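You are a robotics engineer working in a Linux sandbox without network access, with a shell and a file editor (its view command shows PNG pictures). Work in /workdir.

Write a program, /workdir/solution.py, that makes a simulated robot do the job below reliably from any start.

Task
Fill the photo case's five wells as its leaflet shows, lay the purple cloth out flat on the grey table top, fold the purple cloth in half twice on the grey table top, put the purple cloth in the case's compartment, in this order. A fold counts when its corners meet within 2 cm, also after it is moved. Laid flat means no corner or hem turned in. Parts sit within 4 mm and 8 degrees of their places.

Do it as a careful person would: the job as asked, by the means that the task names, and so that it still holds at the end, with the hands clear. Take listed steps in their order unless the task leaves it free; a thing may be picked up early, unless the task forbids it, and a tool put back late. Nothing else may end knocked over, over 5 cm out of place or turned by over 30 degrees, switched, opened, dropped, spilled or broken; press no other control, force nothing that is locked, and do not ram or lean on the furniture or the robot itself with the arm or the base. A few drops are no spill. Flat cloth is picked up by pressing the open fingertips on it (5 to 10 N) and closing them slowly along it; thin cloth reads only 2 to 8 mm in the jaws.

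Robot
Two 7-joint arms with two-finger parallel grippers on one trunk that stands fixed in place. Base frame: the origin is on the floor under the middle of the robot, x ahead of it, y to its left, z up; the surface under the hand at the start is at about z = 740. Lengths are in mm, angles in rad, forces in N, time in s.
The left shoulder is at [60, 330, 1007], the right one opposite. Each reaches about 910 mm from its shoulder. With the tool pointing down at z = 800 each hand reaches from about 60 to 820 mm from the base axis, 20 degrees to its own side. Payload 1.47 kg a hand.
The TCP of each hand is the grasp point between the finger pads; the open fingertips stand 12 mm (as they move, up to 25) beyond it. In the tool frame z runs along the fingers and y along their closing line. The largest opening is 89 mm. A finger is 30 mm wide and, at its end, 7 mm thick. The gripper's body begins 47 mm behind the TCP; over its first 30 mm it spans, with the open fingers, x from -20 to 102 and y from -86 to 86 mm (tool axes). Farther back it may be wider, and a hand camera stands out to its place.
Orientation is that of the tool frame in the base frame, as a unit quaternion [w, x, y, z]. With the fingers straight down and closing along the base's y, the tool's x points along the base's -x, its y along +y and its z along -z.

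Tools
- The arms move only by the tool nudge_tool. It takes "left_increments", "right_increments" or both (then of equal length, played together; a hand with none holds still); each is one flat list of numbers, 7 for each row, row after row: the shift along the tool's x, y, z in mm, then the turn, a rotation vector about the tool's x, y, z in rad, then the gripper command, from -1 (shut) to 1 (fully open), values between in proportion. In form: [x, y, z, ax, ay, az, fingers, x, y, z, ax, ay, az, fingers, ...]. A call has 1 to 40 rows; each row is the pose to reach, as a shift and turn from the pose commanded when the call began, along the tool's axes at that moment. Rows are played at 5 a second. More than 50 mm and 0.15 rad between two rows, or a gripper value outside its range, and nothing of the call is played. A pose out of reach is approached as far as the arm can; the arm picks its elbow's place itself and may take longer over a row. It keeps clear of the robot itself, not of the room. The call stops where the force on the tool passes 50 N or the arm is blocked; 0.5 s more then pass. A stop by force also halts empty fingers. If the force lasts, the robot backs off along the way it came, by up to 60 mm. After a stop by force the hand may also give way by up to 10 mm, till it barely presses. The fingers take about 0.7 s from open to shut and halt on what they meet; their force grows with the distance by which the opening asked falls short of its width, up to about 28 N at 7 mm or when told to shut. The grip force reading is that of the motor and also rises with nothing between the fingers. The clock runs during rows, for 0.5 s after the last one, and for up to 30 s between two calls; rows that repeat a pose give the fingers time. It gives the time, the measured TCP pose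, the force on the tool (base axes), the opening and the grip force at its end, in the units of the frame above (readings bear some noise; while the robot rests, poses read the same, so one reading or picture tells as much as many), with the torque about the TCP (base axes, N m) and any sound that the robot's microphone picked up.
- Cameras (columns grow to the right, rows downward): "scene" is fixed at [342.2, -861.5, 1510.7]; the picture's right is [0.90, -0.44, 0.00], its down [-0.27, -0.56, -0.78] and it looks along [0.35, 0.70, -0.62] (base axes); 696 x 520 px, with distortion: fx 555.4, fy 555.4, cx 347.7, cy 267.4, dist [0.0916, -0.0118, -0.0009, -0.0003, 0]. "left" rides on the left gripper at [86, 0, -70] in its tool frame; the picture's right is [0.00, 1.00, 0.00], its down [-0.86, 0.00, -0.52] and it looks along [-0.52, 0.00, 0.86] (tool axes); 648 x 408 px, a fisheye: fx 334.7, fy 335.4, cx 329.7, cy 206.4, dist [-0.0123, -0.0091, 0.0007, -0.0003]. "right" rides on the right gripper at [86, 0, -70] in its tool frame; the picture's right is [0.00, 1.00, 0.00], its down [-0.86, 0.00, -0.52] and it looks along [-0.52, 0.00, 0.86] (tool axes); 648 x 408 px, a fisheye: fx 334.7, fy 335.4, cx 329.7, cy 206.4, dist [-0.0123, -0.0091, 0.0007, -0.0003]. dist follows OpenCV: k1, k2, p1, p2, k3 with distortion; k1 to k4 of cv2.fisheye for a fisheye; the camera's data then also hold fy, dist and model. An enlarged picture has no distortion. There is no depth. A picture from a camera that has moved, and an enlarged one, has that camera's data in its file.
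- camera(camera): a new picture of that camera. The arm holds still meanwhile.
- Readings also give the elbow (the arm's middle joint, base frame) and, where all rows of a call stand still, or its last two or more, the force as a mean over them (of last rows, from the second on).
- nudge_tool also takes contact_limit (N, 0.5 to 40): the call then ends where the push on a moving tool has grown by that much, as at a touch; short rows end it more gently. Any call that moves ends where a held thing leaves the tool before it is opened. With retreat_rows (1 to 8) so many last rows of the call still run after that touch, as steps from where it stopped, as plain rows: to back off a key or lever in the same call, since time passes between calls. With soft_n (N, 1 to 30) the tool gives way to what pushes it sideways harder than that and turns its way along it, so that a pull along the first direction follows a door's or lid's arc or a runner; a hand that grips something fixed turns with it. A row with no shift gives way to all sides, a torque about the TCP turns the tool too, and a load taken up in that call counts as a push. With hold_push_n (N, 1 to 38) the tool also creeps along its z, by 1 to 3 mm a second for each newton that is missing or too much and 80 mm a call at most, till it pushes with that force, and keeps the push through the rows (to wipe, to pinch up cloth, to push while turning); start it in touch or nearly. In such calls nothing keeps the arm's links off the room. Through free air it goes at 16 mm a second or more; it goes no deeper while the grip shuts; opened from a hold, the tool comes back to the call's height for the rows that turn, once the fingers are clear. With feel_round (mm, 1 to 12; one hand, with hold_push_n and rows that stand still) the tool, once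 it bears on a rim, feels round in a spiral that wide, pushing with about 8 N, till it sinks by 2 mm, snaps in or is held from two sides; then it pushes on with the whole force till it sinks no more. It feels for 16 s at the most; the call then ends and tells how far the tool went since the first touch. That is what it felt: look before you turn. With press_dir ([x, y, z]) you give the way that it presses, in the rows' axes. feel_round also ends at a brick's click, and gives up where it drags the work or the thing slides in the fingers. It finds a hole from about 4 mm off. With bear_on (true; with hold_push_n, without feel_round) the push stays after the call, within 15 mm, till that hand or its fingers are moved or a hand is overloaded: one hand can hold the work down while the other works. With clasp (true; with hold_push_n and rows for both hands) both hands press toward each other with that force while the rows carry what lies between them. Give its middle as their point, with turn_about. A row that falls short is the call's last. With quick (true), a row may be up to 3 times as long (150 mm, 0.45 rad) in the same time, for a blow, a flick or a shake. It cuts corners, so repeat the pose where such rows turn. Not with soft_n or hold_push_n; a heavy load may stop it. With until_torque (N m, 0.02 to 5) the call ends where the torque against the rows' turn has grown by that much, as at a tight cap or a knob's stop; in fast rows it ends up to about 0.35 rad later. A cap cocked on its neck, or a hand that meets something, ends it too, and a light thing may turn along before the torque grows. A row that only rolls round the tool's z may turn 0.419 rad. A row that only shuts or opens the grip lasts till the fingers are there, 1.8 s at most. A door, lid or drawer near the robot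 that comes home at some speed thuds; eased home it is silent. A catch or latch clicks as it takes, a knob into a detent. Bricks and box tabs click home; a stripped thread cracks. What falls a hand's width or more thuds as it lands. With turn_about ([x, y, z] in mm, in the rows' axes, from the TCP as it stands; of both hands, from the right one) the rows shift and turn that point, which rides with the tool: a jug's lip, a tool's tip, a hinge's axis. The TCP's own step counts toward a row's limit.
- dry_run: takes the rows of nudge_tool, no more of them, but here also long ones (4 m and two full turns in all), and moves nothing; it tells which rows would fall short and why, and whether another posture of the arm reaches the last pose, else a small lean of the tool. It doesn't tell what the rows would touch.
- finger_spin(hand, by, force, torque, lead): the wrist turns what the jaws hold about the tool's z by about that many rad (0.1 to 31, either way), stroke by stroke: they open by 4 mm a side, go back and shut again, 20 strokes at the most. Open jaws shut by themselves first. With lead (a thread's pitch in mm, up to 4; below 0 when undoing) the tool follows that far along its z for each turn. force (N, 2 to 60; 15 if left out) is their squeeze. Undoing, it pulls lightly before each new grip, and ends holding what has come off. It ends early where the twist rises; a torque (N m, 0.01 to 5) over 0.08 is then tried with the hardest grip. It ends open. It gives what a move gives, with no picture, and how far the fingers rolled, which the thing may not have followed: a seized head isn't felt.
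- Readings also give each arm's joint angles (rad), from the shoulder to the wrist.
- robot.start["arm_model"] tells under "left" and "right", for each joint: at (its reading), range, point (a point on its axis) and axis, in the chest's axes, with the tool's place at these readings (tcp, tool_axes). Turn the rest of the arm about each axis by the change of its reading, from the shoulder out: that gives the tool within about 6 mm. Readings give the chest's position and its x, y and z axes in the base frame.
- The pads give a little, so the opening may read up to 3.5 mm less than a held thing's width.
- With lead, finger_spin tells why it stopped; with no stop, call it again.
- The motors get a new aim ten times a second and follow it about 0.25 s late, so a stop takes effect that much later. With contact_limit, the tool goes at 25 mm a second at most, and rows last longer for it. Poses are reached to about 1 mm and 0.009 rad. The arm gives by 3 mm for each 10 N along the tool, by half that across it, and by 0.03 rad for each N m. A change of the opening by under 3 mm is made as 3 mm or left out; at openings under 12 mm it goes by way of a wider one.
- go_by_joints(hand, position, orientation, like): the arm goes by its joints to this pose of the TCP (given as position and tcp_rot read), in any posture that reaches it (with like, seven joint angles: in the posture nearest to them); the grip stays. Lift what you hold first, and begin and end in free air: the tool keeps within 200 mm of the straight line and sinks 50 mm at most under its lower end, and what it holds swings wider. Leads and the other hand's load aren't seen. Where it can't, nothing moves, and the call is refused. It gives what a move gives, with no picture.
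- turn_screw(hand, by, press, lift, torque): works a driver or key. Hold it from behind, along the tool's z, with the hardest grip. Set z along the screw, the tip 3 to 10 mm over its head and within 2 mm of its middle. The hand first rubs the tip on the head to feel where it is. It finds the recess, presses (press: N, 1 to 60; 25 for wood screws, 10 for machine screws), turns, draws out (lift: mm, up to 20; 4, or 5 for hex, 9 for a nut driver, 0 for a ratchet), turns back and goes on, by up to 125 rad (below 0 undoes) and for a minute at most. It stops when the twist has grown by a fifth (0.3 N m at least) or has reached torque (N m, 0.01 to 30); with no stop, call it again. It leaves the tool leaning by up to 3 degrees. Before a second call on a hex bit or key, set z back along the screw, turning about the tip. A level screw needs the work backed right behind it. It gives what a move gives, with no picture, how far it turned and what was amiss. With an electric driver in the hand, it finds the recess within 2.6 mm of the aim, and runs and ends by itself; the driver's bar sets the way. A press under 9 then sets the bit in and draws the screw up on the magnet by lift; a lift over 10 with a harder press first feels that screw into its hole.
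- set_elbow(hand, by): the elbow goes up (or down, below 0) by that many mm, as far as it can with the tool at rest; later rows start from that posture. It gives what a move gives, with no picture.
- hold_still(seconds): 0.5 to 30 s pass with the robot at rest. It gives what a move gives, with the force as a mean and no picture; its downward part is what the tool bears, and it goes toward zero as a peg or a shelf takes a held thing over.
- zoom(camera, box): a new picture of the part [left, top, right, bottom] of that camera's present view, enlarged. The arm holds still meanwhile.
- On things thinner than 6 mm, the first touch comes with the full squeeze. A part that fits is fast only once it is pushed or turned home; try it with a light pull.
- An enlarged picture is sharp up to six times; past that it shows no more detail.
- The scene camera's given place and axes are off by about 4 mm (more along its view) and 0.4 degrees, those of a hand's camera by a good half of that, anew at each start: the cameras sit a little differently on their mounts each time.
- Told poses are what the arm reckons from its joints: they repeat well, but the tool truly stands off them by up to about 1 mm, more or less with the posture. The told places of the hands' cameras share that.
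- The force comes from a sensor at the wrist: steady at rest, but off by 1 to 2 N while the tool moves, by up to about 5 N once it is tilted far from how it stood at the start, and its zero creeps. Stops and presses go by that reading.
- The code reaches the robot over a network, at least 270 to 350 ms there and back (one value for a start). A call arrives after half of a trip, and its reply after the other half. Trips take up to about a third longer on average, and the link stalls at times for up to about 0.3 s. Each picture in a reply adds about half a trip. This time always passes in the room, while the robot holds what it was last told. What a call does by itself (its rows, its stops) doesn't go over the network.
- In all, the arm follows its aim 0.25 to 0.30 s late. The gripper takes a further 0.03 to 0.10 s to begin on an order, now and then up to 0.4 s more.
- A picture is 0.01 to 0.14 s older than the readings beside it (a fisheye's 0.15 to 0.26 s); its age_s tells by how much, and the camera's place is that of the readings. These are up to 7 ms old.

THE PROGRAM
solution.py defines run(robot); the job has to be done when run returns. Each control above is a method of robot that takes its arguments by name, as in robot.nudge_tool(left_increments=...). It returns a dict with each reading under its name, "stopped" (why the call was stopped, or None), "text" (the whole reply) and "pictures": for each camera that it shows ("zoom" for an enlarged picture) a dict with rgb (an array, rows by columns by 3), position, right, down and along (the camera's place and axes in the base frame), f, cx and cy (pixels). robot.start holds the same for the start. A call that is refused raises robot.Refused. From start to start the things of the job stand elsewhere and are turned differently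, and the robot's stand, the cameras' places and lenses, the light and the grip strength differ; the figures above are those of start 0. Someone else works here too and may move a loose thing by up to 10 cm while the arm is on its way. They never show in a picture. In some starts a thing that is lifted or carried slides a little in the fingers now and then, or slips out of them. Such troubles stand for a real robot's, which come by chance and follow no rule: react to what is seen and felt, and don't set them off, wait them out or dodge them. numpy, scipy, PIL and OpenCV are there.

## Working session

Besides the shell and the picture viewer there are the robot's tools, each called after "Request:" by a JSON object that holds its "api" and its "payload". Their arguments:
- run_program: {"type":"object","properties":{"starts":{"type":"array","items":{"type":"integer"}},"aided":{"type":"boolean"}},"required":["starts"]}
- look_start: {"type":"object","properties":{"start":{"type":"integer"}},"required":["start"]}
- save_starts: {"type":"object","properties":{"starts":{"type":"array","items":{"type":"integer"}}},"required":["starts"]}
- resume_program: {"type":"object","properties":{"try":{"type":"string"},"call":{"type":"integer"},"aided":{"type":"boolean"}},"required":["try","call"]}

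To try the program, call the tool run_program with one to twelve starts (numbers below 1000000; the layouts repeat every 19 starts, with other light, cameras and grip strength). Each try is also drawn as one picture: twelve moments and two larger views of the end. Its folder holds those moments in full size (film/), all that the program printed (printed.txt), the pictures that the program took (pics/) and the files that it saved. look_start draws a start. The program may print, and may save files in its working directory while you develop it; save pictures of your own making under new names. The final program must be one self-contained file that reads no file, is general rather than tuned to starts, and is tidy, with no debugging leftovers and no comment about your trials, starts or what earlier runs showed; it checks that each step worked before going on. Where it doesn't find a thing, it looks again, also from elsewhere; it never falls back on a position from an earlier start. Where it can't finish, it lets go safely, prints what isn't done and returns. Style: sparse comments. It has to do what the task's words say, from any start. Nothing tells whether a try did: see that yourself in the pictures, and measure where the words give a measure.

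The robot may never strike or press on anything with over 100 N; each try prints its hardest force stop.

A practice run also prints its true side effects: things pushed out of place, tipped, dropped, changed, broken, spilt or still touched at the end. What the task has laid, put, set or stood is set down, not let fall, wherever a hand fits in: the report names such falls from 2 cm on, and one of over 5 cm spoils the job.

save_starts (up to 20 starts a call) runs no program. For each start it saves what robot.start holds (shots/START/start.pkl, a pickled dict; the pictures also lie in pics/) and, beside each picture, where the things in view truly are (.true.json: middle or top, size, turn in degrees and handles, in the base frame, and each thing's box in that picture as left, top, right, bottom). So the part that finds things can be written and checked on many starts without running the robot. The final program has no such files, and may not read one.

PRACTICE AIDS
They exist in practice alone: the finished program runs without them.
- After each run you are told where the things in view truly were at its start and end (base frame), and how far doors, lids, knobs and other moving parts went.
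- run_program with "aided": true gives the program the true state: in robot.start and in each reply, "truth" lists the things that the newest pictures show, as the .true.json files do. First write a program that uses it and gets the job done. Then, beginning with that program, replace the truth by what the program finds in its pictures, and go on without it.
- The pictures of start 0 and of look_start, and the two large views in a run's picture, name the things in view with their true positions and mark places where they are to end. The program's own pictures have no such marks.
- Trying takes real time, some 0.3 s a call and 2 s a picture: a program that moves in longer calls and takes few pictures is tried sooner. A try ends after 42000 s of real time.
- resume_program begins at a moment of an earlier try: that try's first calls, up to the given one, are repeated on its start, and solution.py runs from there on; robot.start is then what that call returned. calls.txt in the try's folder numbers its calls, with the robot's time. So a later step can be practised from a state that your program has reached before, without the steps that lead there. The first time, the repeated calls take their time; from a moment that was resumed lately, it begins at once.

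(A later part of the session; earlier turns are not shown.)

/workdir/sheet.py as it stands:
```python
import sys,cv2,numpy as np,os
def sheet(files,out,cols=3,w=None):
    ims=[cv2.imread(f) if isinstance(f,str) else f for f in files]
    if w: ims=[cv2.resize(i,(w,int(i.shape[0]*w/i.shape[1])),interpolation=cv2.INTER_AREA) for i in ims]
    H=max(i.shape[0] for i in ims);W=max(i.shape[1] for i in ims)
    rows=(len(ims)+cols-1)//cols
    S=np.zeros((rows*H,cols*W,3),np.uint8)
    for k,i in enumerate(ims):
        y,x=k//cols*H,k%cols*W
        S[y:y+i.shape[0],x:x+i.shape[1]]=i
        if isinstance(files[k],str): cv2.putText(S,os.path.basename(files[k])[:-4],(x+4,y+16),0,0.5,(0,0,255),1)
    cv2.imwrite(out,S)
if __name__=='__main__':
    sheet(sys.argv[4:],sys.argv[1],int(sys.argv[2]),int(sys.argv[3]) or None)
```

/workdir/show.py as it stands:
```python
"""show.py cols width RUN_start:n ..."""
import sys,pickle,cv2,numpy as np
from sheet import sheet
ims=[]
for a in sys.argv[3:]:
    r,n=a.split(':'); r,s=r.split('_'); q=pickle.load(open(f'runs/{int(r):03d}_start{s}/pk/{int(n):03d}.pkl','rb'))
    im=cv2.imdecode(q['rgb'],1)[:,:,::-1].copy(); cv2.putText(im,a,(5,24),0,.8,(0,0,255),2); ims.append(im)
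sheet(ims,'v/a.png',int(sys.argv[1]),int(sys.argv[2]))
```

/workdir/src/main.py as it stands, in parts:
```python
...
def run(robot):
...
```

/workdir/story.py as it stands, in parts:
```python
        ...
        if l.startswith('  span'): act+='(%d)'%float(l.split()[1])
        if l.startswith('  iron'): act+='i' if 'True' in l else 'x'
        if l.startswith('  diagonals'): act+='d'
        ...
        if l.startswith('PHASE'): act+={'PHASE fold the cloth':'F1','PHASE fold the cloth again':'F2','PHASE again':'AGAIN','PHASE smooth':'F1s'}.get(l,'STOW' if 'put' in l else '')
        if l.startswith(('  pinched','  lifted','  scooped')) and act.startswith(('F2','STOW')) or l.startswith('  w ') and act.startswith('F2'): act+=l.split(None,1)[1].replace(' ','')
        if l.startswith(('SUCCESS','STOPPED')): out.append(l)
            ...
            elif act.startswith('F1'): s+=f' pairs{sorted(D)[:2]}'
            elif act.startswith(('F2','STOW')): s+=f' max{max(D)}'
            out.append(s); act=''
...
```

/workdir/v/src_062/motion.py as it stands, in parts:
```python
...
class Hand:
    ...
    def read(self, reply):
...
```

Request:
{"api": "run_program", "payload": {"starts": [139,140,141,142,143,144,145,146,147,148,149,150], "aided": true}}

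```text
start 139: the program ran to its end; ended at 872 s after 323 calls; force stops 0; side effects: none; picture: runs/063_start139/film.png
truly, at the start (base frame, mm): orange photo case middle [514.0, -195.0, 753.0], turned -104.0 degrees; puck light middle [578.0, -427.0, 765.0], turned -96.0 degrees; macro lens middle [331.0, -426.0, 768.0], turned -14.0 degrees; ball head middle [394.0, -436.0, 777.0], turned -147.0 degrees; putty pot middle [505.0, -419.0, 767.0], turned -96.0 degrees; lens spray middle [450.0, -428.0, 780.0], turned 75.0 degrees; purple cloth middle [400.0, 36.0, 761.0], its own corners [[368.0, 158.0, 741.0], [453.0, 47.0, 741.0], [312.0, -51.0, 745.0], [341.0, -30.0, 741.0]], 25% lying open; grey table top top [649.0, -60.0, 740.0], turned 90.0 degrees; case's compartment top [569.0, -209.0, 745.0], turned -104.0 degrees; narrow plywood board middle [461.0, -414.0, 744.0], turned -96.0 degrees; cross coupler middle [595.0, -585.0, 753.0], turned -45.0 degrees; nylon spacer middle [690.0, -580.0, 758.0], turned -90.0 degrees
truly, at the end (base frame, mm): orange photo case middle [510.0, -210.0, 753.0], turned -100.0 degrees; puck light middle [578.0, -427.0, 765.0], turned -96.0 degrees; macro lens middle [331.0, -426.0, 768.0], turned -14.0 degrees; ball head middle [394.0, -436.0, 777.0], turned -147.0 degrees; putty pot middle [505.0, -419.0, 767.0], turned -96.0 degrees; lens spray middle [450.0, -428.0, 780.0], turned 75.0 degrees; purple cloth middle [530.0, 106.0, 751.0], its own corners [[505.0, 111.0, 750.0], [485.0, 256.0, 741.0], [424.0, 198.0, 741.0], [481.0, 43.0, 751.0]], 31% lying open; grey table top top [649.0, -60.0, 740.0], turned 90.0 degrees; case's compartment top [566.0, -219.0, 745.0], turned -100.0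 degrees; narrow plywood board middle [461.0, -414.0, 744.0], turned -96.0 degrees; cross coupler middle [595.0, -585.0, 753.0], turned -45.0 degrees; teal gear motor middle [595.0, -686.0, 758.0], turned -90.0 degrees; nylon spacer middle [690.0, -580.0, 758.0], turned -90.0 degrees
Stopped: CAP. Not done: lay the cloth flat, fold the cloth, fold the cloth again, put the cloth in the compartment.

start 140: the program ran to its end; ended at 691 s after 246 calls; force stops 0; side effects: none; picture: runs/063_start140/film.png
truly, at the start (base frame, mm): orange photo case middle [445.0, -109.0, 753.0], turned -45.0 degrees; puck light middle [519.0, -400.0, 765.0], turned 2.0 degrees; macro lens middle [275.0, -394.0, 768.0], turned 136.0 degrees; ball head middle [337.0, -375.0, 777.0], turned -90.0 degrees; putty pot middle [438.0, -408.0, 767.0], turned 1.0 degrees; lens spray middle [410.0, -364.0, 780.0], turned -70.0 degrees; purple cloth middle [377.0, 143.0, 759.0], its own corners [[387.0, 256.0, 741.0], [435.0, 139.0, 741.0], [269.0, 68.0, 741.0], [364.0, 52.0, 782.0]], 23% lying open; grey table top top [598.0, -10.0, 740.0], turned 90.0 degrees; case's compartment top [485.0, -70.0, 745.0], turned -45.0 degrees; narrow plywood board middle [405.0, -375.0, 744.0], turned -90.0 degrees; cross coupler middle [545.0, -535.0, 753.0], turned -45.0 degrees; nylon spacer middle [640.0, -530.0, 758.0], turned -90.0 degrees; nylon spacer middle [640.0, -560.0, 758.0], turned -90.0 degrees; roller post middle [715.0, -508.0, 760.0], turned -90.0 degrees; pin rack middle [640.0, -575.0, 747.0], turned -90.0 degrees; brass thumb nut middle [640.0, -590.0, 754.0], turned -90.0 degrees
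truly, at the end (base frame, mm): orange photo case middle [445.0, -109.0, 753.0], turned -45.0 degrees; puck light middle [519.0, -400.0, 765.0], turned 2.0 degrees; macro lens middle [275.0, -394.0, 768.0], turned 136.0 degrees; ball head middle [337.0, -375.0, 777.0], turned -90.0 degrees; putty pot middle [438.0, -408.0, 767.0], turned 1.0 degrees; lens spray middle [410.0, -364.0, 780.0], turned -70.0 degrees; purple cloth middle [469.0, 159.0, 749.0], its own corners [[695.0, 212.0, 756.0], [439.0, 267.0, 754.0], [325.0, 221.0, 747.0], [399.0, 191.0, 754.0]], 43% lying open; grey table top top [598.0, -10.0, 740.0], turned 90.0 degrees; narrow plywood board middle [405.0, -375.0, 744.0], turned -90.0 degrees; cross coupler middle [545.0, -535.0, 753.0], turned -45.0 degrees; teal gear motor middle [545.0, -636.0, 758.0], turned -90.0 degrees; nylon spacer middle [640.0, -530.0, 758.0], turned -90.0 degrees; nylon spacer middle [640.0, -560.0, 758.0], turned -90.0 degrees; brass thumb nut middle [640.0, -590.0, 754.0], turned -90.0 degrees; pin rack middle [640.0, -575.0, 747.0], turned -90.0 degrees; brass thumb nut middle [640.0, -620.0, 754.0], turned -90.0 degrees
Stopped: CAP. Not done: lay the cloth flat, fold the cloth, fold the cloth again, put the cloth in the compartment.

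start 141: the program ran to its end; ended at 780 s after 301 calls; force stops 0; side effects: none; picture: runs/063_start141/film.png
truly, at the start (base frame, mm): orange photo case middle [563.0, -163.0, 753.0], turned 89.0 degrees; puck light middle [625.0, -403.0, 765.0], turned -148.0 degrees; macro lens middle [373.0, -375.0, 768.0], turned -90.0 degrees; ball head middle [455.0, -292.0, 766.0], turned -69.0 degrees; putty pot middle [549.0, -375.0, 767.0], turned -90.0 degrees; lens spray middle [597.0, -299.0, 762.0], turned -177.0 degrees; purple cloth middle [420.0, 127.0, 758.0], its own corners [[447.0, 248.0, 741.0], [481.0, 125.0, 741.0], [297.0, 87.0, 760.0], [389.0, 33.0, 790.0]], 24% lying open; grey table top top [699.0, -10.0, 740.0], turned 90.0 degrees; case's compartment top [507.0, -162.0, 745.0], turned 89.0 degrees; narrow plywood board middle [505.0, -375.0, 744.0], turned -90.0 degrees
truly, at the end (base frame, mm): orange photo case middle [563.0, -163.0, 753.0], turned 89.0 degrees; puck light middle [625.0, -403.0, 765.0], turned -148.0 degrees; macro lens middle [373.0, -375.0, 768.0], turned -90.0 degrees; ball head middle [455.0, -292.0, 766.0], turned -70.0 degrees; putty pot middle [549.0, -375.0, 767.0], turned -90.0 degrees; lens spray middle [597.0, -299.0, 762.0], turned -177.0 degrees; purple cloth middle [478.0, 186.0, 742.0], its own corners [[471.0, 298.0, 747.0], [483.0, 292.0, 747.0], [486.0, 297.0, 743.0], [470.0, 299.0, 741.0]], 27% lying open; grey table top top [699.0, -10.0, 740.0], turned 90.0 degrees; case's compartment top [507.0, -162.0, 745.0], turned 89.0 degrees; narrow plywood board middle [505.0, -375.0, 744.0], turned -90.0 degrees; cross coupler middle [645.0, -535.0, 753.0], turned -45.0 degrees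; teal gear motor middle [645.0, -636.0, 758.0], turned -90.0 degrees
Stopped: CAP. Not done: put the cloth in the compartment.

start 142: the program ran to its end; ended at 678 s after 242 calls; force stops 0; side effects: none; picture: runs/063_start142/film.png
truly, at the start (base frame, mm): orange photo case middle [425.0, -301.0, 753.0], turned -75.0 degrees; puck light middle [523.0, -525.0, 765.0], turned -90.0 degrees; macro lens middle [279.0, -502.0, 768.0], turned -112.0 degrees; ball head middle [337.0, -525.0, 777.0], turned -90.0 degrees; putty pot middle [449.0, -525.0, 767.0], turned -90.0 degrees; lens spray middle [352.0, -456.0, 751.0], turned 137.0 degrees; purple cloth middle [388.0, 1.0, 760.0], its own corners [[395.0, 116.0, 741.0], [452.0, -10.0, 741.0], [312.0, -42.0, 741.0], [317.0, -38.0, 741.0]], 23% lying open; grey table top top [599.0, -160.0, 740.0], turned 90.0 degrees; case's compartment top [479.0, -286.0, 745.0], turned -75.0 degrees; narrow plywood board middle [405.0, -525.0, 744.0], turned -90.0 degrees; cross coupler middle [545.0, -685.0, 753.0], turned -45.0 degrees; teal gear motor middle [545.0, -786.0, 758.0], turned -90.0 degrees
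truly, at the end (base frame, mm): orange photo case middle [425.0, -301.0, 753.0], turned -75.0 degrees; puck light middle [523.0, -525.0, 765.0], turned -90.0 degrees; macro lens middle [279.0, -502.0, 768.0], turned -112.0 degrees; ball head middle [337.0, -525.0, 777.0], turned -90.0 degrees; putty pot middle [449.0, -525.0, 767.0], turned -90.0 degrees; lens spray middle [352.0, -456.0, 751.0], turned 137.0 degrees; purple cloth middle [406.0, 90.0, 741.0], its own corners [[610.0, 211.0, 741.0], [523.0, -114.0, 746.0], [196.0, -31.0, 740.0], [294.0, 297.0, 741.0]], 99% lying open; grey table top top [599.0, -160.0, 740.0], turned 90.0 degrees; case's compartment top [479.0, -286.0, 745.0], turned -75.0 degrees; narrow plywood board middle [405.0, -525.0, 744.0], turned -90.0 degrees; cross coupler middle [545.0, -685.0, 753.0], turned -45.0 degrees
Stopped: CAP. Not done: lay the cloth flat, fold the cloth, fold the cloth again, put the cloth in the compartment.

start 143: the program ran to its end; ended at 603 s after 210 calls; force stops 0; side effects: none; picture: runs/063_start143/film.png
truly, at the start (base frame, mm): orange photo case middle [591.0, -153.0, 753.0], turned 4.0 degrees; puck light middle [573.0, -442.0, 765.0], turned -121.0 degrees; macro lens middle [329.0, -397.0, 768.0], turned -96.0 degrees; ball head middle [392.0, -403.0, 777.0], turned -96.0 degrees; putty pot middle [504.0, -414.0, 767.0], turned -96.0 degrees; lens spray middle [447.0, -409.0, 780.0], turned -96.0 degrees; purple cloth middle [421.0, -7.0, 762.0], its own corners [[401.0, 100.0, 741.0], [488.0, 17.0, 741.0], [364.0, -54.0, 741.0], [450.0, -75.0, 767.0]], 20% lying open; grey table top top [649.0, -60.0, 740.0], turned 90.0 degrees; case's compartment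 top [588.0, -97.0, 745.0], turned 4.0 degrees; narrow plywood board middle [460.0, -410.0, 744.0], turned -96.0 degrees
truly, at the end (base frame, mm): orange photo case middle [591.0, -153.0, 753.0], turned 4.0 degrees; puck light middle [573.0, -442.0, 765.0], turned -121.0 degrees; macro lens middle [329.0, -397.0, 768.0], turned -96.0 degrees; ball head middle [392.0, -403.0, 777.0], turned -96.0 degrees; putty pot middle [504.0, -414.0, 767.0], turned -96.0 degrees; lens spray middle [447.0, -409.0, 780.0], turned -96.0 degrees; purple cloth middle [610.0, 133.0, 753.0], its own corners [[692.0, 180.0, 755.0], [539.0, 144.0, 757.0], [633.0, 246.0, 761.0], [570.0, 231.0, 743.0]], 22% lying open; grey table top top [649.0, -60.0, 740.0], turned 90.0 degrees; case's compartment top [588.0, -97.0, 745.0], turned 4.0 degrees; narrow plywood board middle [460.0, -410.0, 744.0], turned -96.0 degrees; cross coupler middle [595.0, -585.0, 753.0], turned -45.0 degrees; teal gear motor middle [595.0, -686.0, 758.0], turned -90.0 degrees; nylon spacer middle [690.0, -580.0, 758.0], turned -90.0 degrees
Stopped: CAP. Not done: lay the cloth flat, fold the cloth, fold the cloth again, put the cloth in the compartment.

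start 144: the program ran to its end; ended at 778 s after 289 calls; force stops 0; side effects: none; picture: runs/063_start144/film.png
truly, at the start (base frame, mm): orange photo case middle [492.0, -174.0, 753.0], turned -68.0 degrees; puck light middle [579.0, -443.0, 765.0], turned -8.0 degrees; macro lens middle [327.0, -437.0, 768.0], turned -85.0 degrees; ball head middle [391.0, -431.0, 777.0], turned -85.0 degrees; putty pot middle [503.0, -420.0, 767.0], turned -85.0 degrees; lens spray middle [449.0, -354.0, 751.0], turned -175.0 degrees; purple cloth middle [435.0, 158.0, 758.0], its own corners [[469.0, 264.0, 741.0], [489.0, 133.0, 741.0], [365.0, 131.0, 757.0], [344.0, 148.0, 741.0]], 25% lying open; grey table top top [649.0, -60.0, 740.0], turned 90.0 degrees; case's compartment top [544.0, -153.0, 745.0], turned -68.0 degrees; narrow plywood board middle [459.0, -425.0, 744.0], turned -85.0 degrees; cross coupler middle [595.0, -585.0, 753.0], turned -45.0 degrees
truly, at the end (base frame, mm): orange photo case middle [492.0, -174.0, 753.0], turned -68.0 degrees; puck light middle [579.0, -443.0, 765.0], turned -8.0 degrees; macro lens middle [327.0, -437.0, 768.0], turned -85.0 degrees; ball head middle [391.0, -431.0, 777.0], turned -85.0 degrees; putty pot middle [503.0, -420.0, 767.0], turned -85.0 degrees; lens spray middle [449.0, -354.0, 751.0], turned -175.0 degrees; purple cloth middle [433.0, 176.0, 741.0], its own corners [[271.0, 359.0, 741.0], [311.0, 65.0, 750.0], [591.0, -3.0, 745.0], [612.0, 335.0, 747.0]], 97% lying open; grey table top top [649.0, -60.0, 740.0], turned 90.0 degrees; case's compartment top [544.0, -153.0, 745.0], turned -68.0 degrees; narrow plywood board middle [459.0, -425.0, 744.0], turned -85.0 degrees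; cross coupler middle [595.0, -585.0, 753.0], turned -45.0 degrees; teal gear motor middle [595.0, -686.0, 758.0], turned -90.0 degrees; nylon spacer middle [690.0, -580.0, 758.0], turned -90.0 degrees
Stopped: CAP. Not done: lay the cloth flat, fold the cloth, fold the cloth again, put the cloth in the compartment.

start 145: the program ran to its end; ended at 635 s after 226 calls; force stops 0; side effects: none; picture: runs/063_start145/film.png
truly, at the start (base frame, mm): orange photo case middle [577.0, -225.0, 753.0], turned -87.0 degrees; puck light middle [574.0, -439.0, 765.0], turned -93.0 degrees; macro lens middle [325.0, -426.0, 768.0], turned -93.0 degrees; ball head middle [392.0, -359.0, 754.0], turned 61.0 degrees; putty pot middle [511.0, -459.0, 767.0], turned -149.0 degrees; lens spray middle [453.0, -441.0, 780.0], turned 13.0 degrees; purple cloth middle [387.0, 87.0, 759.0], its own corners [[386.0, 209.0, 741.0], [445.0, 94.0, 741.0], [340.0, 42.0, 763.0], [365.0, -2.0, 762.0]], 22% lying open; grey table top top [649.0, -60.0, 740.0], turned 90.0 degrees; case's compartment top [633.0, -222.0, 745.0], turned -87.0 degrees; narrow plywood board middle [456.0, -433.0, 744.0], turned -93.0 degrees
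truly, at the end (base frame, mm): orange photo case middle [577.0, -225.0, 753.0], turned -87.0 degrees; puck light middle [574.0, -439.0, 765.0], turned -93.0 degrees; macro lens middle [325.0, -426.0, 768.0], turned -93.0 degrees; ball head middle [392.0, -359.0, 754.0], turned 61.0 degrees; putty pot middle [511.0, -459.0, 767.0], turned -149.0 degrees; lens spray middle [453.0, -441.0, 780.0], turned 13.0 degrees; purple cloth middle [476.0, 261.0, 746.0], its own corners [[640.0, 350.0, 741.0], [480.0, 175.0, 741.0], [279.0, 351.0, 741.0], [618.0, 343.0, 745.0]], 49% lying open; grey table top top [649.0, -60.0, 740.0], turned 90.0 degrees; case's compartment top [633.0, -222.0, 745.0], turned -87.0 degrees; narrow plywood board middle [456.0, -433.0, 744.0], turned -93.0 degrees; cross coupler middle [595.0, -585.0, 753.0], turned -45.0 degrees; teal gear motor middle [595.0, -686.0, 758.0], turned -90.0 degrees; nylon spacer middle [690.0, -580.0, 758.0], turned -90.0 degrees
Stopped: CAP. Not done: fill the wells.

start 146: the program ran to its end; ended at 656 s after 228 calls; force stops 0; side effects: none; picture: runs/063_start146/film.png
truly, at the start (base frame, mm): orange photo case middle [437.0, -180.0, 753.0], turned -95.0 degrees; puck light middle [522.0, -393.0, 765.0], turned -111.0 degrees; macro lens middle [273.0, -375.0, 768.0], turned -90.0 degrees; ball head middle [337.0, -375.0, 777.0], turned -90.0 degrees; putty pot middle [448.0, -403.0, 767.0], turned -139.0 degrees; lens spray middle [362.0, -307.0, 762.0], turned -140.0 degrees; purple cloth middle [389.0, 92.0, 757.0], its own corners [[389.0, 211.0, 741.0], [443.0, 95.0, 741.0], [311.0, -6.0, 789.0], [334.0, 15.0, 753.0]], 22% lying open; grey table top top [599.0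, -10.0, 740.0], turned 90.0 degrees; case's compartment top [493.0, -184.0, 745.0], turned -95.0 degrees; narrow plywood board middle [405.0, -375.0, 744.0], turned -90.0 degrees; nylon spacer middle [640.0, -530.0, 758.0], turned -90.0 degrees; cross coupler middle [545.0, -535.0, 753.0], turned -45.0 degrees; photo kit leaflet middle [835.0, -172.0, 873.0], turned -77.0 degrees; roller post middle [715.0, -508.0, 760.0], turned -90.0 degrees; nylon spacer middle [640.0, -560.0, 758.0], turned -90.0 degrees; roller post middle [715.0, -556.0, 760.0], turned -90.0 degrees
truly, at the end (base frame, mm): orange photo case middle [437.0, -180.0, 753.0], turned -95.0 degrees; puck light middle [522.0, -393.0, 765.0], turned -111.0 degrees; macro lens middle [273.0, -375.0, 768.0], turned -90.0 degrees; ball head middle [337.0, -375.0, 777.0], turned -90.0 degrees; putty pot middle [448.0, -403.0, 767.0], turned -139.0 degrees; lens spray middle [362.0, -307.0, 762.0], turned -140.0 degrees; purple cloth middle [494.0, 152.0, 749.0], its own corners [[567.0, -2.0, 780.0], [409.0, 181.0, 761.0], [483.0, 172.0, 741.0], [425.0, 205.0, 768.0]], 32% lying open; grey table top top [599.0, -10.0, 740.0], turned 90.0 degrees; case's compartment top [493.0, -184.0, 745.0], turned -95.0 degrees; narrow plywood board middle [405.0, -375.0, 744.0], turned -90.0 degrees; cross coupler middle [545.0, -535.0, 753.0], turned -45.0 degrees; teal gear motor middle [545.0, -636.0, 758.0], turned -90.0 degrees; nylon spacer middle [640.0, -530.0, 758.0], turned -90.0 degrees; nylon spacer middle [640.0, -560.0, 758.0], turned -90.0 degrees; brass thumb nut middle [640.0, -590.0, 754.0], turned -90.0 degrees; pin rack middle [640.0, -575.0, 747.0], turned -90.0 degrees
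Stopped: CAP. Not done: lay the cloth flat, fold the cloth, fold the cloth again, put the cloth in the compartment.

start 147: the program ran to its end; ended at 661 s after 224 calls; force stops 0; side effects: none; picture: runs/063_start147/film.png
truly, at the start (base frame, mm): orange photo case middle [416.0, -238.0, 753.0], turned -91.0 degrees; puck light middle [525.0, -450.0, 765.0], turned -90.0 degrees; macro lens middle [273.0, -425.0, 768.0], turned -90.0 degrees; ball head middle [337.0, -425.0, 777.0], turned -90.0 degrees; putty pot middle [462.0, -397.0, 767.0], turned 8.0 degrees; lens spray middle [392.0, -425.0, 780.0], turned -90.0 degrees; purple cloth middle [358.0, 99.0, 761.0], its own corners [[374.0, 207.0, 741.0], [427.0, 87.0, 741.0], [259.0, -32.0, 764.0], [297.0, 83.0, 741.0]], 22% lying open; grey table top top [599.0, -60.0, 740.0], turned 90.0 degrees; case's compartment top [472.0, -239.0, 745.0], turned -91.0 degrees; narrow plywood board middle [405.0, -425.0, 744.0], turned -90.0 degrees; cross coupler middle [545.0, -585.0, 753.0], turned -45.0 degrees; photo kit leaflet middle [815.0, -146.0, 873.0], turned -86.0 degrees; nylon spacer middle [640.0, -580.0, 758.0], turned -90.0 degrees; roller post middle [715.0, -558.0, 760.0], turned -90.0 degrees; nylon spacer middle [640.0, -610.0, 758.0], turned -90.0 degrees
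truly, at the end (base frame, mm): orange photo case middle [416.0, -238.0, 753.0], turned -91.0 degrees; puck light middle [525.0, -450.0, 765.0], turned -90.0 degrees; macro lens middle [273.0, -425.0, 768.0], turned -90.0 degrees; ball head middle [337.0, -425.0, 777.0], turned -90.0 degrees; putty pot middle [460.0, -406.0, 767.0], turned 8.0 degrees; lens spray middle [392.0, -425.0, 780.0], turned -90.0 degrees; purple cloth middle [482.0, 80.0, 751.0], its own corners [[550.0, 249.0, 742.0], [539.0, 137.0, 741.0], [525.0, 12.0, 761.0], [568.0, 175.0, 741.0]], 29% lying open; grey table top top [599.0, -60.0, 740.0], turned 90.0 degrees; case's compartment top [472.0, -239.0, 745.0], turned -91.0 degrees; narrow plywood board middle [405.0, -425.0, 744.0], turned -90.0 degrees; cross coupler middle [545.0, -585.0, 753.0], turned -45.0 degrees; nylon spacer middle [640.0, -580.0, 758.0], turned -90.0 degrees; teal gear motor middle [545.0, -686.0, 758.0], turned -90.0 degrees; nylon spacer middle [640.0, -610.0, 758.0], turned -90.0 degrees; brass thumb nut middle [640.0, -640.0, 754.0], turned -90.0 degrees; pin rack middle [640.0, -625.0, 747.0], turned -90.0 degrees
truly, parts that move: door lever turns from 0 (shut) to 40 (open) degrees: -0 at the start, -0 to -0 on the way, -0 at the end
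Stopped: CAP. Not done: fill the wells.

start 148: the program ran to its end; ended at 681 s after 246 calls; force stops 0; side effects: none; picture: runs/063_start148/film.png
truly, at the start (base frame, mm): orange photo case middle [464.0, -128.0, 753.0], turned 73.0 degrees; puck light middle [508.0, -393.0, 765.0], turned 83.0 degrees; macro lens middle [275.0, -355.0, 768.0], turned -94.0 degrees; ball head middle [339.0, -359.0, 777.0], turned -94.0 degrees; putty pot middle [435.0, -331.0, 767.0], turned 94.0 degrees; lens spray middle [400.0, -385.0, 780.0], turned -83.0 degrees; purple cloth middle [334.0, 171.0, 757.0], its own corners [[360.0, 288.0, 741.0], [392.0, 157.0, 740.0], [214.0, 107.0, 767.0], [235.0, 119.0, 741.0]], 27% lying open; grey table top top [599.0, -10.0, 740.0], turned 90.0 degrees; case's compartment top [411.0, -112.0, 745.0], turned 73.0 degrees; narrow plywood board middle [406.0, -364.0, 744.0], turned -94.0 degrees
truly, at the end (base frame, mm): orange photo case middle [464.0, -128.0, 753.0], turned 73.0 degrees; puck light middle [508.0, -393.0, 765.0], turned 83.0 degrees; macro lens middle [275.0, -355.0, 768.0], turned -94.0 degrees; ball head middle [339.0, -359.0, 777.0], turned -94.0 degrees; putty pot middle [435.0, -331.0, 767.0], turned 94.0 degrees; lens spray middle [400.0, -385.0, 780.0], turned -83.0 degrees; purple cloth middle [529.0, 151.0, 751.0], its own corners [[469.0, 163.0, 750.0], [451.0, 148.0, 741.0], [664.0, 246.0, 741.0], [671.0, 226.0, 749.0]], 34% lying open; grey table top top [599.0, -10.0, 740.0], turned 90.0 degrees; case's compartment top [411.0, -112.0, 745.0], turned 73.0 degrees; narrow plywood board middle [406.0, -364.0, 744.0], turned -94.0 degrees; cross coupler middle [545.0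, -535.0, 753.0], turned -45.0 degrees; teal gear motor middle [545.0, -636.0, 758.0], turned -90.0 degrees; nylon spacer middle [640.0, -530.0, 758.0], turned -90.0 degrees; nylon spacer middle [640.0, -560.0, 758.0], turned -90.0 degrees; brass thumb nut middle [640.0, -590.0, 754.0], turned -90.0 degrees; pin rack middle [640.0, -575.0, 747.0], turned -90.0 degrees
Stopped: CAP. Not done: fill the wells.

start 149: the program ran to its end; ended at 736 s after 278 calls; force stops 0; side effects: none; picture: runs/063_start149/film.png
truly, at the start (base frame, mm): orange photo case middle [555.0, -127.0, 753.0], turned -6.0 degrees; puck light middle [572.0, -394.0, 765.0], turned -95.0 degrees; macro lens middle [323.0, -372.0, 768.0], turned -95.0 degrees; ball head middle [379.0, -342.0, 777.0], turned -60.0 degrees; putty pot middle [498.0, -388.0, 767.0], turned -95.0 degrees; lens spray middle [432.0, -392.0, 780.0], turned -73.0 degrees; purple cloth middle [402.0, 188.0, 758.0], its own corners [[429.0, 295.0, 741.0], [469.0, 169.0, 742.0], [283.0, 91.0, 741.0], [383.0, 119.0, 768.0]], 21% lying open; grey table top top [649.0, -10.0, 740.0], turned 90.0 degrees; case's compartment top [561.0, -72.0, 745.0], turned -6.0 degrees; narrow plywood board middle [455.0, -384.0, 744.0], turned -95.0 degrees
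truly, at the end (base frame, mm): orange photo case middle [555.0, -127.0, 753.0], turned -6.0 degrees; puck light middle [572.0, -394.0, 765.0], turned -95.0 degrees; macro lens middle [323.0, -372.0, 768.0], turned -95.0 degrees; ball head middle [379.0, -342.0, 777.0], turned -60.0 degrees; putty pot middle [498.0, -388.0, 767.0], turned -95.0 degrees; lens spray middle [432.0, -392.0, 780.0], turned -73.0 degrees; purple cloth middle [501.0, 204.0, 743.0], its own corners [[514.0, 314.0, 741.0], [491.0, 319.0, 741.0], [496.0, 317.0, 741.0], [513.0, 309.0, 749.0]], 27% lying open; grey table top top [649.0, -10.0, 740.0], turned 90.0 degrees; case's compartment top [561.0, -72.0, 745.0], turned -6.0 degrees; narrow plywood board middle [455.0, -384.0, 744.0], turned -95.0 degrees; cross coupler middle [595.0, -535.0, 753.0], turned -45.0 degrees; teal gear motor middle [595.0, -636.0, 758.0], turned -90.0 degrees; nylon spacer middle [690.0, -530.0, 758.0], turned -90.0 degrees; nylon spacer middle [690.0, -560.0, 758.0], turned -90.0 degrees
Stopped: CAP. Not done: put the cloth in the compartment.

start 150: the program ran to its end; ended at 676 s after 226 calls; force stops 0; side effects: none; picture: runs/063_start150/film.png
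truly, at the start (base frame, mm): orange photo case middle [557.0, -100.0, 753.0], turned -78.0 degrees; puck light middle [578.0, -294.0, 765.0], turned 83.0 degrees; macro lens middle [323.0, -325.0, 768.0], turned -90.0 degrees; ball head middle [387.0, -325.0, 777.0], turned -90.0 degrees; putty pot middle [442.0, -264.0, 756.0], turned -174.0 degrees; lens spray middle [472.0, -341.0, 780.0], turned -49.0 degrees; purple cloth middle [453.0, 97.0, 759.0], its own corners [[447.0, 213.0, 741.0], [514.0, 94.0, 742.0], [367.0, -1.0, 741.0], [404.0, 4.0, 796.0]], 22% lying open; grey table top top [648.0, 40.0, 740.0], turned 90.0 degrees; case's compartment top [612.0, -88.0, 745.0], turned -78.0 degrees; narrow plywood board middle [455.0, -325.0, 744.0], turned -90.0 degrees
truly, at the end (base frame, mm): orange photo case middle [557.0, -100.0, 753.0], turned -78.0 degrees; puck light middle [578.0, -294.0, 765.0], turned 83.0 degrees; macro lens middle [323.0, -325.0, 768.0], turned -90.0 degrees; ball head middle [387.0, -325.0, 777.0], turned -90.0 degrees; putty pot middle [442.0, -264.0, 756.0], turned -174.0 degrees; lens spray middle [472.0, -341.0, 780.0], turned -49.0 degrees; purple cloth middle [499.0, 237.0, 743.0], its own corners [[614.0, 66.0, 751.0], [363.0, 74.0, 752.0], [333.0, 410.0, 741.0], [554.0, 370.0, 755.0]], 79% lying open; grey table top top [648.0, 40.0, 740.0], turned 90.0 degrees; case's compartment top [612.0, -88.0, 745.0], turned -78.0 degrees; narrow plywood board middle [455.0, -325.0, 744.0], turned -90.0 degrees; cross coupler middle [595.0, -485.0, 753.0], turned -45.0 degrees; teal gear motor middle [595.0, -586.0, 758.0], turned -90.0 degrees; nylon spacer middle [690.0, -480.0, 758.0], turned -90.0 degrees; nylon spacer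 middle [690.0, -510.0, 758.0], turned -90.0 degrees; brass thumb nut middle [690.0, -540.0, 754.0], turned -90.0 degrees; pin rack middle [690.0, -525.0, 747.0], turned -90.0 degrees
Stopped: CAP. Not done: lay the cloth flat, fold the cloth, fold the cloth again, put the cloth in the compartment.
```

```bash
cd /workdir && sed -i "s/if l.startswith('  iron'): act/if l.startswith('  tidy'): act+='T'+l.split()[1]\n        if l.startswith('  iron '): act/; s/act.startswith(('F2','STOW')): s+=/act.startswith(('F2','STOW','T')): s+=/; s/('  pinched','  lifted','  scooped')) and act.startswith(('F2','STOW'))/('  pinched','  lifted','  scooped','  crease')) and act.startswith(('F2','STOW','T'))/" story.py && python3 story.py '063*' | cut -c1-1000; grep -h "^CURE" runs/063*/log.txt | cut -c1-90 | awk '$7!=0 || $9!=0' | head -70
```

```text
== runs/063_start139
6/0m  26 | 23/6m s0°(307) 74 | 38/11m s165°(257) 74 | 53/15m s90°(311) 94 z22,0,0,0 469,410 | 62/16m i 98 z9,0,0,0 477,400 | 77/20m s180°(300) 90 z9,0,11,15 433,381 | 92/24m s0°(279) 98 z11,2,31,0 462,406 | 101/25m i 97 z11,3,26,0 469,401 | 119/28m s90° 101 z12,0,0,0 484,471 | 122/28m  101 z12,0,0,0 484,471 | 134/29m d 101 z10,0,0,0 479,484 | 177/33m iiiiii 102 z10,0,0,0 475,482 | 194/36m F1 51 pairs[3, 14] | 215/43m F25.6[2.5,4.7]206[2.5,2.8] 26 max32 | 224/43m T78 26 max32 | 235/44m STOW 25 max32 | 249/44m STOW 25 max32 | 262/45m STOW 25 max32 | 277/46m STOW 25 max32 | 289/46m STOW 25 max32 | 304/47m STOW 25 max32 | STOPPED CAP
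== runs/063_start140
6/0m  22 | 23/7m s0°(219) 56 | 39/11m s180°(151) 65 | 50/14m s0° 65 | 65/17m s0°(174) 69 | 81/22m s180°(310) 91 z0,0,17,20 443,380 | 96/26m s0°(291) 97 z0,0,0,0 484,395 | 105/28m i 96 z0,1,0,0 479,388 | 120/32m s180°(315) 90 z-5,3,14,19 450,349 | 135/36m s0°(271) 96 z-36,-2,22,0 456,465 | 150/39m s180°(265) 99 z0,0,18,1 461,464 | 159/40m i 101 z0,0,18,1 461,471 | 173/43m s0° 102 z3,0,13,0 475,479 | 177/44m  102 z3,0,13,0 475,479 | 188/44m d 101 z1,0,10,0 484,470 | 233/48m iiiiii 102 z4,0,8,0 485,478 | STOPPED CAP
== runs/063_start141
6/0m  23 | 23/8m s0°(291) 77 | 43/12m s90°(262) 91 z3,0,0,0 451,421 | 61/15m s0°!slip 90 z0,0,0,1 437,428 | 80/19m s180°(296) 100 z0,0,-2,0 487,445 | 89/19m i 100 z0,0,0,0 485,446 | 103/23m s90° 98 z0,0,0,0 479,439 | 118/24m i 99 z0,0,0,0 484,436 | 137/28m s0°(292) 97 z0,0,0,0 481,440 | 151/32m s0° 100 z0,0,0,0 485,479 | 154/32m  100 z0,0,0,0 485,479 | 186/35m diiii 100 z0,0,0,0 478,472 | 201/38m F1 50 pairs[2, 5] | 223/45m F24.4[3.1,4.0]214[2.7,4.0] 26 max17 | 237/46m T60[0.0] 25 max17 | 257/47m STOW[0.0] 25 max17 | 278/49m STOW[0.0] 25 max16 | 292/49m STOW 25 max16 | STOPPED CAP
== runs/063_start142
7/0m  22 | 23/7m s0°(194) 57 | 39/12m s165°(190) 80 | 55/15m s0°(244) 96 z0,0,0,0 477,400 | 64/16m i 98 z0,0,0,0 481,389 | 79/20m s165° 100 z0,0,-1,0 483,420 | 89/21m i 98 z0,1,-24,-38 472,402 | 105/25m s0°(261) 102 z0,0,0,0 490,482 | 108/25m  103 z0,0,0,0 490,482 | 121/26m d 102 z0,0,0,0 483,488 | 153/29m iiii 102 z0,0,0,0 473,480 | 167/32m F1 51 pairs[2, 3] | 191/38m F24.9[0.0,4.3]179 46 max340 | 211/42m AGAINd165°(305) 45 | 229/47m s0°(306) 61 | STOPPED CAP
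== runs/063_start143
6/0m  20 | 24/8m s180°(151) 30 | 40/14m s0°(155) 74 | 56/18m s180°(296) 91 z0,2,0,1 455,438 | 71/21m s0°(302) 101 z0,0,0,0 482,470 | 74/21m  101 z0,0,0,0 482,470 | 105/24m diiii 102 z0,0,0,0 482,470 | 120/27m F1 52 pairs[5, 9] | 143/33m F24.0[12.8,4.0]134[12.8,4.0] 31 max131 | 161/35m T60[2.3] 31 max132 | 181/39m AGAIN 30 | 197/46m s0°(100) 36 | STOPPED CAP
== runs/063_start144
6/0m  25 | 23/6m s0°(308) 80 | 38/10m s180° 100 z0,0,0,0 484,467 | 41/10m  100 z0,0,0,0 484,467 | 53/11m d 102 z0,0,0,0 479,489 | 84/14m iiii 102 z1,0,0,0 475,483 | 100/17m F1 51 pairs[6, 6] | 122/24m F22.7[2.7,2.7]112[2.7,2.7] 26 max30 | 128/24m T60 26 max30 | 139/25m STOW 25 max30 | 153/25m STOW 25 max30 | 166/26m STOW 25 max30 | 178/26m STOW 25 max30 | 192/27m STOW 25 max30 | 205/27m STOW 25 max30 | 227/31m AGAIN 27 | 245/36m s180°(345) 32 | 261/41m s0°(270) 73 | 276/47m s105°(291) 84 | STOPPED CAP
== runs/063_start145
6/0m  22 | 23/7m s0°(279) 86 z0,0,0,0 448,421 | 38/10m s180° 102 z0,0,0,0 484,468 | 41/10m  102 z0,0,0,0 484,468 | 52/11m d 104 z0,0,0,0 480,485 | 83/14m iiii 103 z0,0,0,0 479,477 | 99/17m F1 52 pairs[2, 4] | 120/23m F24.3[3.2,4.3]111[3.2,4.3] 26 max15 | 135/25m T60[3.2] 26 max16 | 155/28m STOW[3.2] 26 max12 | SUCCESS | 176/34m AGAIN 33 | 194/39m s90°(293) 50 | 215/45m s300°(298) 44 | STOPPED CAP
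== runs/063_start146
6/0m  22 | 22/7m s345°(310) 72 | 39/12m s165°(245) 83 | 54/16m s345°(278) 92 z0,0,1,21 479,432 | 70/20m s165° 101 z0,0,0,0 485,479 | 73/20m  101 z0,0,0,0 485,479 | 86/21m d 101 z0,-1,0,0 479,490 | 112/23m xiii 102 z0,0,1,0 474,484 | 126/26m F1 51 pairs[3, 8] | 148/33m F26.5[11.9,3.2]139[12.4,3.2] 28 max98 | 162/34m T60[0.0] 28 max98 | 179/39m AGAIN 37 | 196/43m s105°(256) 50 | 217/48m s330°(288) 80 | STOPPED CAP
== runs/063_start147
6/0m  22 | 25/8m s0°(164) 58 | 41/12m s165°(295) 88 z0,2,0,0 407,444 | 56/16m s300° 100 z0,0,0,0 478,449 | 72/20m xs165° 101 z0,0,0,-3 480,478 | 75/20m  101 z0,0,0,-3 480,478 | 101/22m dxiii 103 z0,0,0,-2 475,479 | 116/26m F1 52 pairs[7, 12] | 139/32m F23.2[8.8,3.2]129[8.8,2.8] 26 max27 | 156/34m T60[3.2] 26 max26 | 174/36m STOW[3.2] 26 max14 | SUCCESS | 194/41m AGAIN 34 | 210/46m s165°(423) 36 | STOPPED CAP
== runs/063_start148
6/0m  27 | 25/7m s345°(226) 68 | 45/12m s165°!RE(270) 91 z11,0,4,0 437,448 | 61/15m s345° 103 z0,0,9,0 476,477 | 64/15m  103 z0,0,9,0 476,477 | 76/16m d 104 z0,0,9,0 473,489 | 108/19m iiii 104 z0,0,5,0 472,475 | 123/23m F1 52 pairs[3, 3] | 143/29m F24.7[3.7,4.3]134[3.1,4.3] 27 max16 | 158/31m T60[3.1] 26 max17 | 178/33m STOW[3.1] 26 max10 | SUCCESS | 198/38m AGAIN 34 | 215/42m s165°(322) 51 | 234/48m s165°(320) 54 | STOPPED CAP
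== runs/063_start149
6/0m  20 | 22/7m s0°(203) 58 | 38/11m s180°(190) 57 | 53/17m s0°(171) 67 | 68/22m s0°(250) 74 | 84/26m s180°(291) 87 z0,0,-9,7 473,417 | 101/30m s0°(297) 99 z0,0,6,8 481,458 | 110/31m i 100 z0,0,6,5 483,467 | 113/31m  100 z0,0,6,5 483,467 | 144/33m diiii 100 z0,0,5,5 476,466 | 158/37m F1 50 pairs[2, 7] | 181/43m F24.7[3.2,2.5]171[3.2,2.5] 26 max25 | 195/44m T60[0.0] 26 max25 | 211/45m STOW[0.0] 25 max25 | 232/47m STOW[0.0] 25 max25 | 255/48m STOW[0.0] 25 max25 | 276/49m STOW[0.0] 25 max25 | STOPPED CAP
== runs/063_start150
6/0m  22 | 22/6m s0°(150) 53 | 39/11m s105°(195) 76 | 55/15m s0°(300) 88 z0,0,0,0 405,446 | 72/18m s180° 102 z0,0,0,5 478,479 | 76/18m  102 z0,0,0,5 478,479 | 108/20m diiii 95 z0,-21,-31,4 462,464 | 124/24m s0° 100 z7,0,0,3 474,472 | 141/28m s180° 102 z5,0,0,3 481,476 | 155/32m F1 52 pairs[4, 12] | 178/38m F24.0[1.9,3.5]168[1.9,3.5] 29 max142 | 195/40m T78[1.9] 29 max137 | 212/45m AGAIN 52 | STOPPED CAP
CURE 0 [6, 29, 5] z 10.0 -> 10.0 out 0.2 -> 1.7 others 3.6 True 156
CURE 0 [3, 29, 5] z 10.0 -> 10.0 out 1.7 -> 3.1 others 3.6 True 162
CURE 0 [3, 29, 9] z 10.0 -> 10.0 out 3.1 -> 6.7 others 5.0 True 168
CURE 0 [3, 29, 5] z 1.0 -> 3.0 out 2.0 -> 1.3 others 1.4 True 199
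CURE 2 [6, 29, 5] z 10.0 -> 7.0 out -11.1 -> -6.9 others 1.0 True 211
CURE 2 [3, 29, 9] z 7.0 -> 9.0 out -6.9 -> -3.4 others 4.5 True 217
CURE 2 [3, 24, 5] z 9.0 -> 8.0 out -3.4 -> -1.3 others 2.2 True 223
CURE 0 [6, 29, 5] z 0.0 -> 1.0 out -0.2 -> -0.3 others 2.2 True 81
CURE 1 [6, 29, 9] z -1.0 -> -1.0 out -0.8 -> -0.8 others 0.0 False 90
CURE 2 [6, 29, 5] z 0.0 -> 1.0 out -0.7 -> -0.8 others 1.0 True 109
CURE 3 [3, 29, 5] z -3.0 -> -3.0 out 0.0 -> 0.0 others 0.0 False 79
CURE 2 [3, 29, 9] z 9.0 -> 5.0 out -5.8 -> -2.1 others 5.1 True 93
CURE 2 [3, 24, 9] z 6.0 -> 5.0 out 0.3 -> -1.1 others 3.2 True 123
CURE 1 [3, 24, 9] z 1.0 -> 0.0 out -0.8 -> 46.0 others 50.3 True 129
CURE 3 [6, 29, 5] z 5.0 -> 5.0 out -58.6 -> -55.8 others 0.0 True 141
CURE 1 [3, 24, 5] z 0.0 -> -20.0 out -1.0 -> 30.8 others 48.0 True 86
CURE 3 [3, 24, 5] z 5.0 -> 4.0 out -48.5 -> -47.1 others 0.0 True 99
CURE 2 [3, 24, 9] z -31.0 -> -31.0 out -8.3 -> -4.8 others 3.2 True 105
```

```bash
cd /workdir && cat > v/loops.py <<'E'
import re,glob,sys,subprocess
A=[]
for d in sorted(glob.glob('runs/'+sys.argv[1])):
    r=d[5:8]; s=d.split('start')[-1]; T=open(d+'/log.txt').read()
    for m in re.finditer(r'  LOOP (\d+)',T):
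        p=re.search(r'  pinched (\[.*?\]) (\d+)',T[m.end():])
        if p: A+=[f'{r}_{s}:{m[1]}',f'{r}_{s}:{p[2]}']
subprocess.run(['python3','show.py',sys.argv[2],sys.argv[3],*A])
E
python3 v/loops.py '063*' 6 330; for s in 139 141 142 143 144 145 146 147 148 149 150; do echo "== $s"; awk '/PHASE fold the cloth$/{p=1} p&&/^  (REP|way|pinched|crease|scooped|tidy)/{print substr($0,1,190)} /PHASE put|PHASE again/{if(p)exit}' runs/063_start$s/log.txt | tail -n +3; done
```

```text
== 139
  REP fwd [-5.0, 12.0, -0.0, -7.0] lat [168.0, -167.0, -171.0, 169.0] z [0.0, 8.0, 2.0, 2.0]
  way 6.5 [('r', [446.0, 133.0], 14), ('l', [569.0, 164.0], -166)] -76 -> [500.0, 45.0] 285 [[20, 20, 20, 20, 17, 21, 21], [10, 9, 9, 9, 9, 9, 9]]
  crease 5.6
  pinched [2.5, 4.7] 206
  REP fwd [-12.0, 7.0, 10.0, -5.0] lat [-5.0, 17.0, -2.0, -11.0] z [3.0, 0.0, 3.0, 10.0]
  tidy 78 102.7 30
  REP fwd [-12.0, 7.0, 10.0, -5.0] lat [-5.0, 17.0, -2.0, -11.0] z [3.0, 0.0, 3.0, 10.0]
== 141
  REP fwd [-0.0, -1.0, -2.0, 3.0] lat [-171.0, -170.0, 171.0, 169.0] z [0.0, 1.0, 0.0, 0.0]
  way 7.3 [('l', [500.0, 168.0], -77), ('r', [529.0, 44.0], 103)] 13 -> [515.0, 140.0] 315 [[0, 0, 0, 0, 0, 0, 0, 0, 0], [20, 20, 17, 17, 27, 27, 18, 20, 20]]
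  crease 4.4
  pinched [3.1, 4.0] 214
  REP fwd [-6.0, 6.0, 7.0, -7.0] lat [-3.0, 0.0, 6.0, -4.0] z [5.0, 6.0, 2.0, 0.0]
  tidy 60 71.4 0
  scooped [0.0]
  REP fwd [-6.0, 7.0, 7.0, -8.0] lat [-3.0, 1.0, 5.0, -3.0] z [6.0, 6.0, 2.0, 0.0]
== 142
  REP fwd [1.0, 0.0, -1.0, -0.0] lat [169.0, -171.0, -169.0, 171.0] z [0.0, 2.0, 2.0, 0.0]
  way 5.2 [('l', [355.0, 10.0], 14), ('r', [479.0, 43.0], -166)] -76 -> [410.0, -40.0] 270 [[10, 9, 9, 9, 9, 9, 8], [20, 17, 17, 17, 18, 16, 16]]
  crease 4.9
  pinched [0.0, 4.3] 179
  REP fwd [12.0, -11.0, -12.0, 12.0] lat [169.0, -170.0, -168.0, 169.0] z [0.0, 1.0, 1.0, 0.0]
== 143
  REP fwd [-1.0, 2.0, 0.0, -1.0] lat [-172.0, 165.0, 174.0, -167.0] z [1.0, 7.0, 7.0, 0.0]
  way 6.0 [('l', [453.0, 195.0], -76), ('r', [484.0, 70.0], -76)] 14 -> [455.0, 135.0] 300 [[20, 17, 17, 17, 17, 17, 17, 16, 16], [-10, -9, -9, -9, -9, -9, -9, -9, -8]]
  crease 4.0
  pinched [12.8, 4.0] 134
  REP fwd [-2.0, 26.0, 15.0, -39.0] lat [36.0, 55.0, -32.0, -58.0] z [0.0, 0.0, 0.0, 8.0]
  tidy 60 79.7 0
  scooped [2.3]
  REP fwd [6.0, 28.0, 11.0, -45.0] lat [36.0, 53.0, -33.0, -57.0] z [0.0, 0.0, 0.0, 8.0]
== 144
  REP fwd [1.0, 4.0, -2.0, -3.0] lat [169.0, -170.0, -173.0, 173.0] z [0.0, 0.0, 0.0, 0.0]
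  way 6.4 [('r', [445.0, 147.0], 14), ('l', [570.0, 178.0], 14)] -76 -> [485.0, 85.0] 285 [[20, 20, 17, 17, 20, 15, 21], [-10, -9, -10, -10, -9, -8, -8]]
  crease 2.7
  pinched [2.7, 2.7] 112
  REP fwd [-6.0, -6.0, 15.0, -3.0] lat [1.0, 13.0, -8.0, -6.0] z [0.0, 0.0, 0.0, 0.0]
  tidy 60 49.7 0
  REP fwd [-6.0, -6.0, 15.0, -3.0] lat [1.0, 13.0, -8.0, -6.0] z [0.0, 0.0, 0.0, 0.0]
== 145
  REP fwd [1.0, 2.0, -1.0, -1.0] lat [171.0, -169.0, -172.0, 170.0] z [0.0, 0.0, 0.0, 0.0]
  way 8.3 [('r', [476.0, 85.0], 15), ('l', [601.0, 119.0], -165)] -75 -> [560.0, 25.0] 285 [[20, 20, 20, 20, 17, 21, 21], [10, 9, 9, 9, 9, 9, 0]]
  crease 4.3
  pinched [3.2, 4.3] 111
  REP fwd [-4.0, -5.0, 7.0, 2.0] lat [0.0, 5.0, -4.0, -2.0] z [0.0, 0.0, 0.0, 2.0]
  tidy 60 69.0 0
  scooped [3.2]
  REP fwd [-4.0, -4.0, 7.0, 2.0] lat [1.0, 6.0, -5.0, -1.0] z [0.0, 0.0, 0.0, 2.0]
== 146
  REP fwd [5.0, 1.0, -4.0, -1.0] lat [-168.0, -175.0, 171.0, 171.0] z [1.0, 0.0, 4.0, 4.0]
  way 5.9 [('r', [446.0, 134.0], 16), ('l', [571.0, 169.0], -164)] -74 -> [470.0, 65.0] 285 [[20, 20, 20, 20, 17, 21, 21], [10, 9, 9, 9, 9, 9, 8]]
  crease 6.5
  pinched [11.9, 3.2] 139
  REP fwd [-0.0, 14.0, 16.0, -30.0] lat [36.0, -40.0, -41.0, 45.0] z [0.0, 1.0, 2.0, 7.0]
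  tidy 60 77.8 0
  scooped [0.0]
  REP fwd [-2.0, 15.0, 17.0, -30.0] lat [36.0, -39.0, -41.0, 44.0] z [0.0, 1.0, 3.0, 7.0]
== 147
  REP fwd [-0.0, -2.0, 7.0, -5.0] lat [173.0, 166.0, -171.0, -169.0] z [0.0, 0.0, 3.0, 0.0]
  way 7.3 [('r', [433.0, 93.0], 16), ('l', [558.0, 130.0], 16)] -74 -> [455.0, 10.0] 285 [[20, 20, 20, 20, 20, 21, 27], [0, -5, -5, -5, -5, -5, -5]]
  crease 3.2
  pinched [8.8, 3.2] 129
  REP fwd [-3.0, -8.0, -2.0, 12.0] lat [2.0, 5.0, 4.0, -11.0] z [5.0, 4.0, 0.0, 0.0]
  tidy 60 69.4 0
  scooped [3.2]
  REP fwd [-2.0, -7.0, -3.0, 12.0] lat [3.0, 5.0, 3.0, -12.0] z [4.0, 3.0, 0.0, 0.0]
== 148
  REP fwd [-0.0, 2.0, 0.0, -2.0] lat [169.0, 168.0, -169.0, -168.0] z [1.0, 0.0, 0.0, 0.0]
  way 8.0 [('l', [386.0, 268.0], -59), ('r', [452.0, 156.0], -59)] 31 -> [455.0, 125.0] 285 [[20, 17, 17, 17, 17, 17, 17, 17, 17, 16, 16], [-10, -9, -9, -9, -9, -9, -10, -10, -9, -8, -8]]
  crease 4.7
  pinched [3.7, 4.3] 134
  REP fwd [10.0, -4.0, -5.0, -1.0] lat [2.0, -7.0, 1.0, 4.0] z [0.0, 0.0, 0.0, 0.0]
  tidy 60 71.3 0
  scooped [3.1]
  REP fwd [9.0, -5.0, -4.0, -0.0] lat [2.0, -7.0, 1.0, 4.0] z [0.0, 0.0, 0.0, 0.0]
== 149
  REP fwd [-3.0, -1.0, 1.0, 2.0] lat [170.0, 168.0, -171.0, -168.0] z [0.0, 0.0, 0.0, 6.0]
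  way 8.0 [('l', [454.0, 233.0], -76), ('r', [485.0, 110.0], 104)] 14 -> [530.0, 160.0] 315 [[0, 0, 0, 0, 0, 0, 0, 0, 0], [20, 20, 17, 17, 27, 27, 18, 20, 16]]
  crease 4.7
  pinched [3.2, 2.5] 171
  REP fwd [9.0, -11.0, -8.0, 10.0] lat [6.0, -6.0, -4.0, 3.0] z [0.0, 0.0, 0.0, 9.0]
  tidy 60 51.2 15
  scooped [0.0]
  REP fwd [8.0, -11.0, -7.0, 11.0] lat [6.0, -6.0, -3.0, 2.0] z [0.0, 0.0, 0.0, 8.0]
== 150
  REP fwd [4.0, -2.0, -3.0, 0.0] lat [174.0, -169.0, -173.0, 168.0] z [0.0, 0.0, 0.0, 10.0]
  way 5.5 [('l', [442.0, 205.0], -90), ('r', [441.0, 74.0], 90)] 0 -> [485.0, 130.0] 315 [[0, 0, 0, 0, 0, 0, 0, 0], [20, 20, 17, 27, 27, 18, 20, 20]]
  crease 4.0
  pinched [1.9, 3.5] 168
  REP fwd [6.0, -11.0, -18.0, 24.0] lat [-71.0, -30.0, 30.0, 70.0] z [0.0, 0.0, 0.0, 6.0]
  tidy 78 109.3 30
  scooped [1.9]
  REP fwd [-8.0, -17.0, -6.0, 31.0] lat [-68.0, -26.0, 30.0, 63.0] z [0.0, 0.0, 0.0, 6.0]
```

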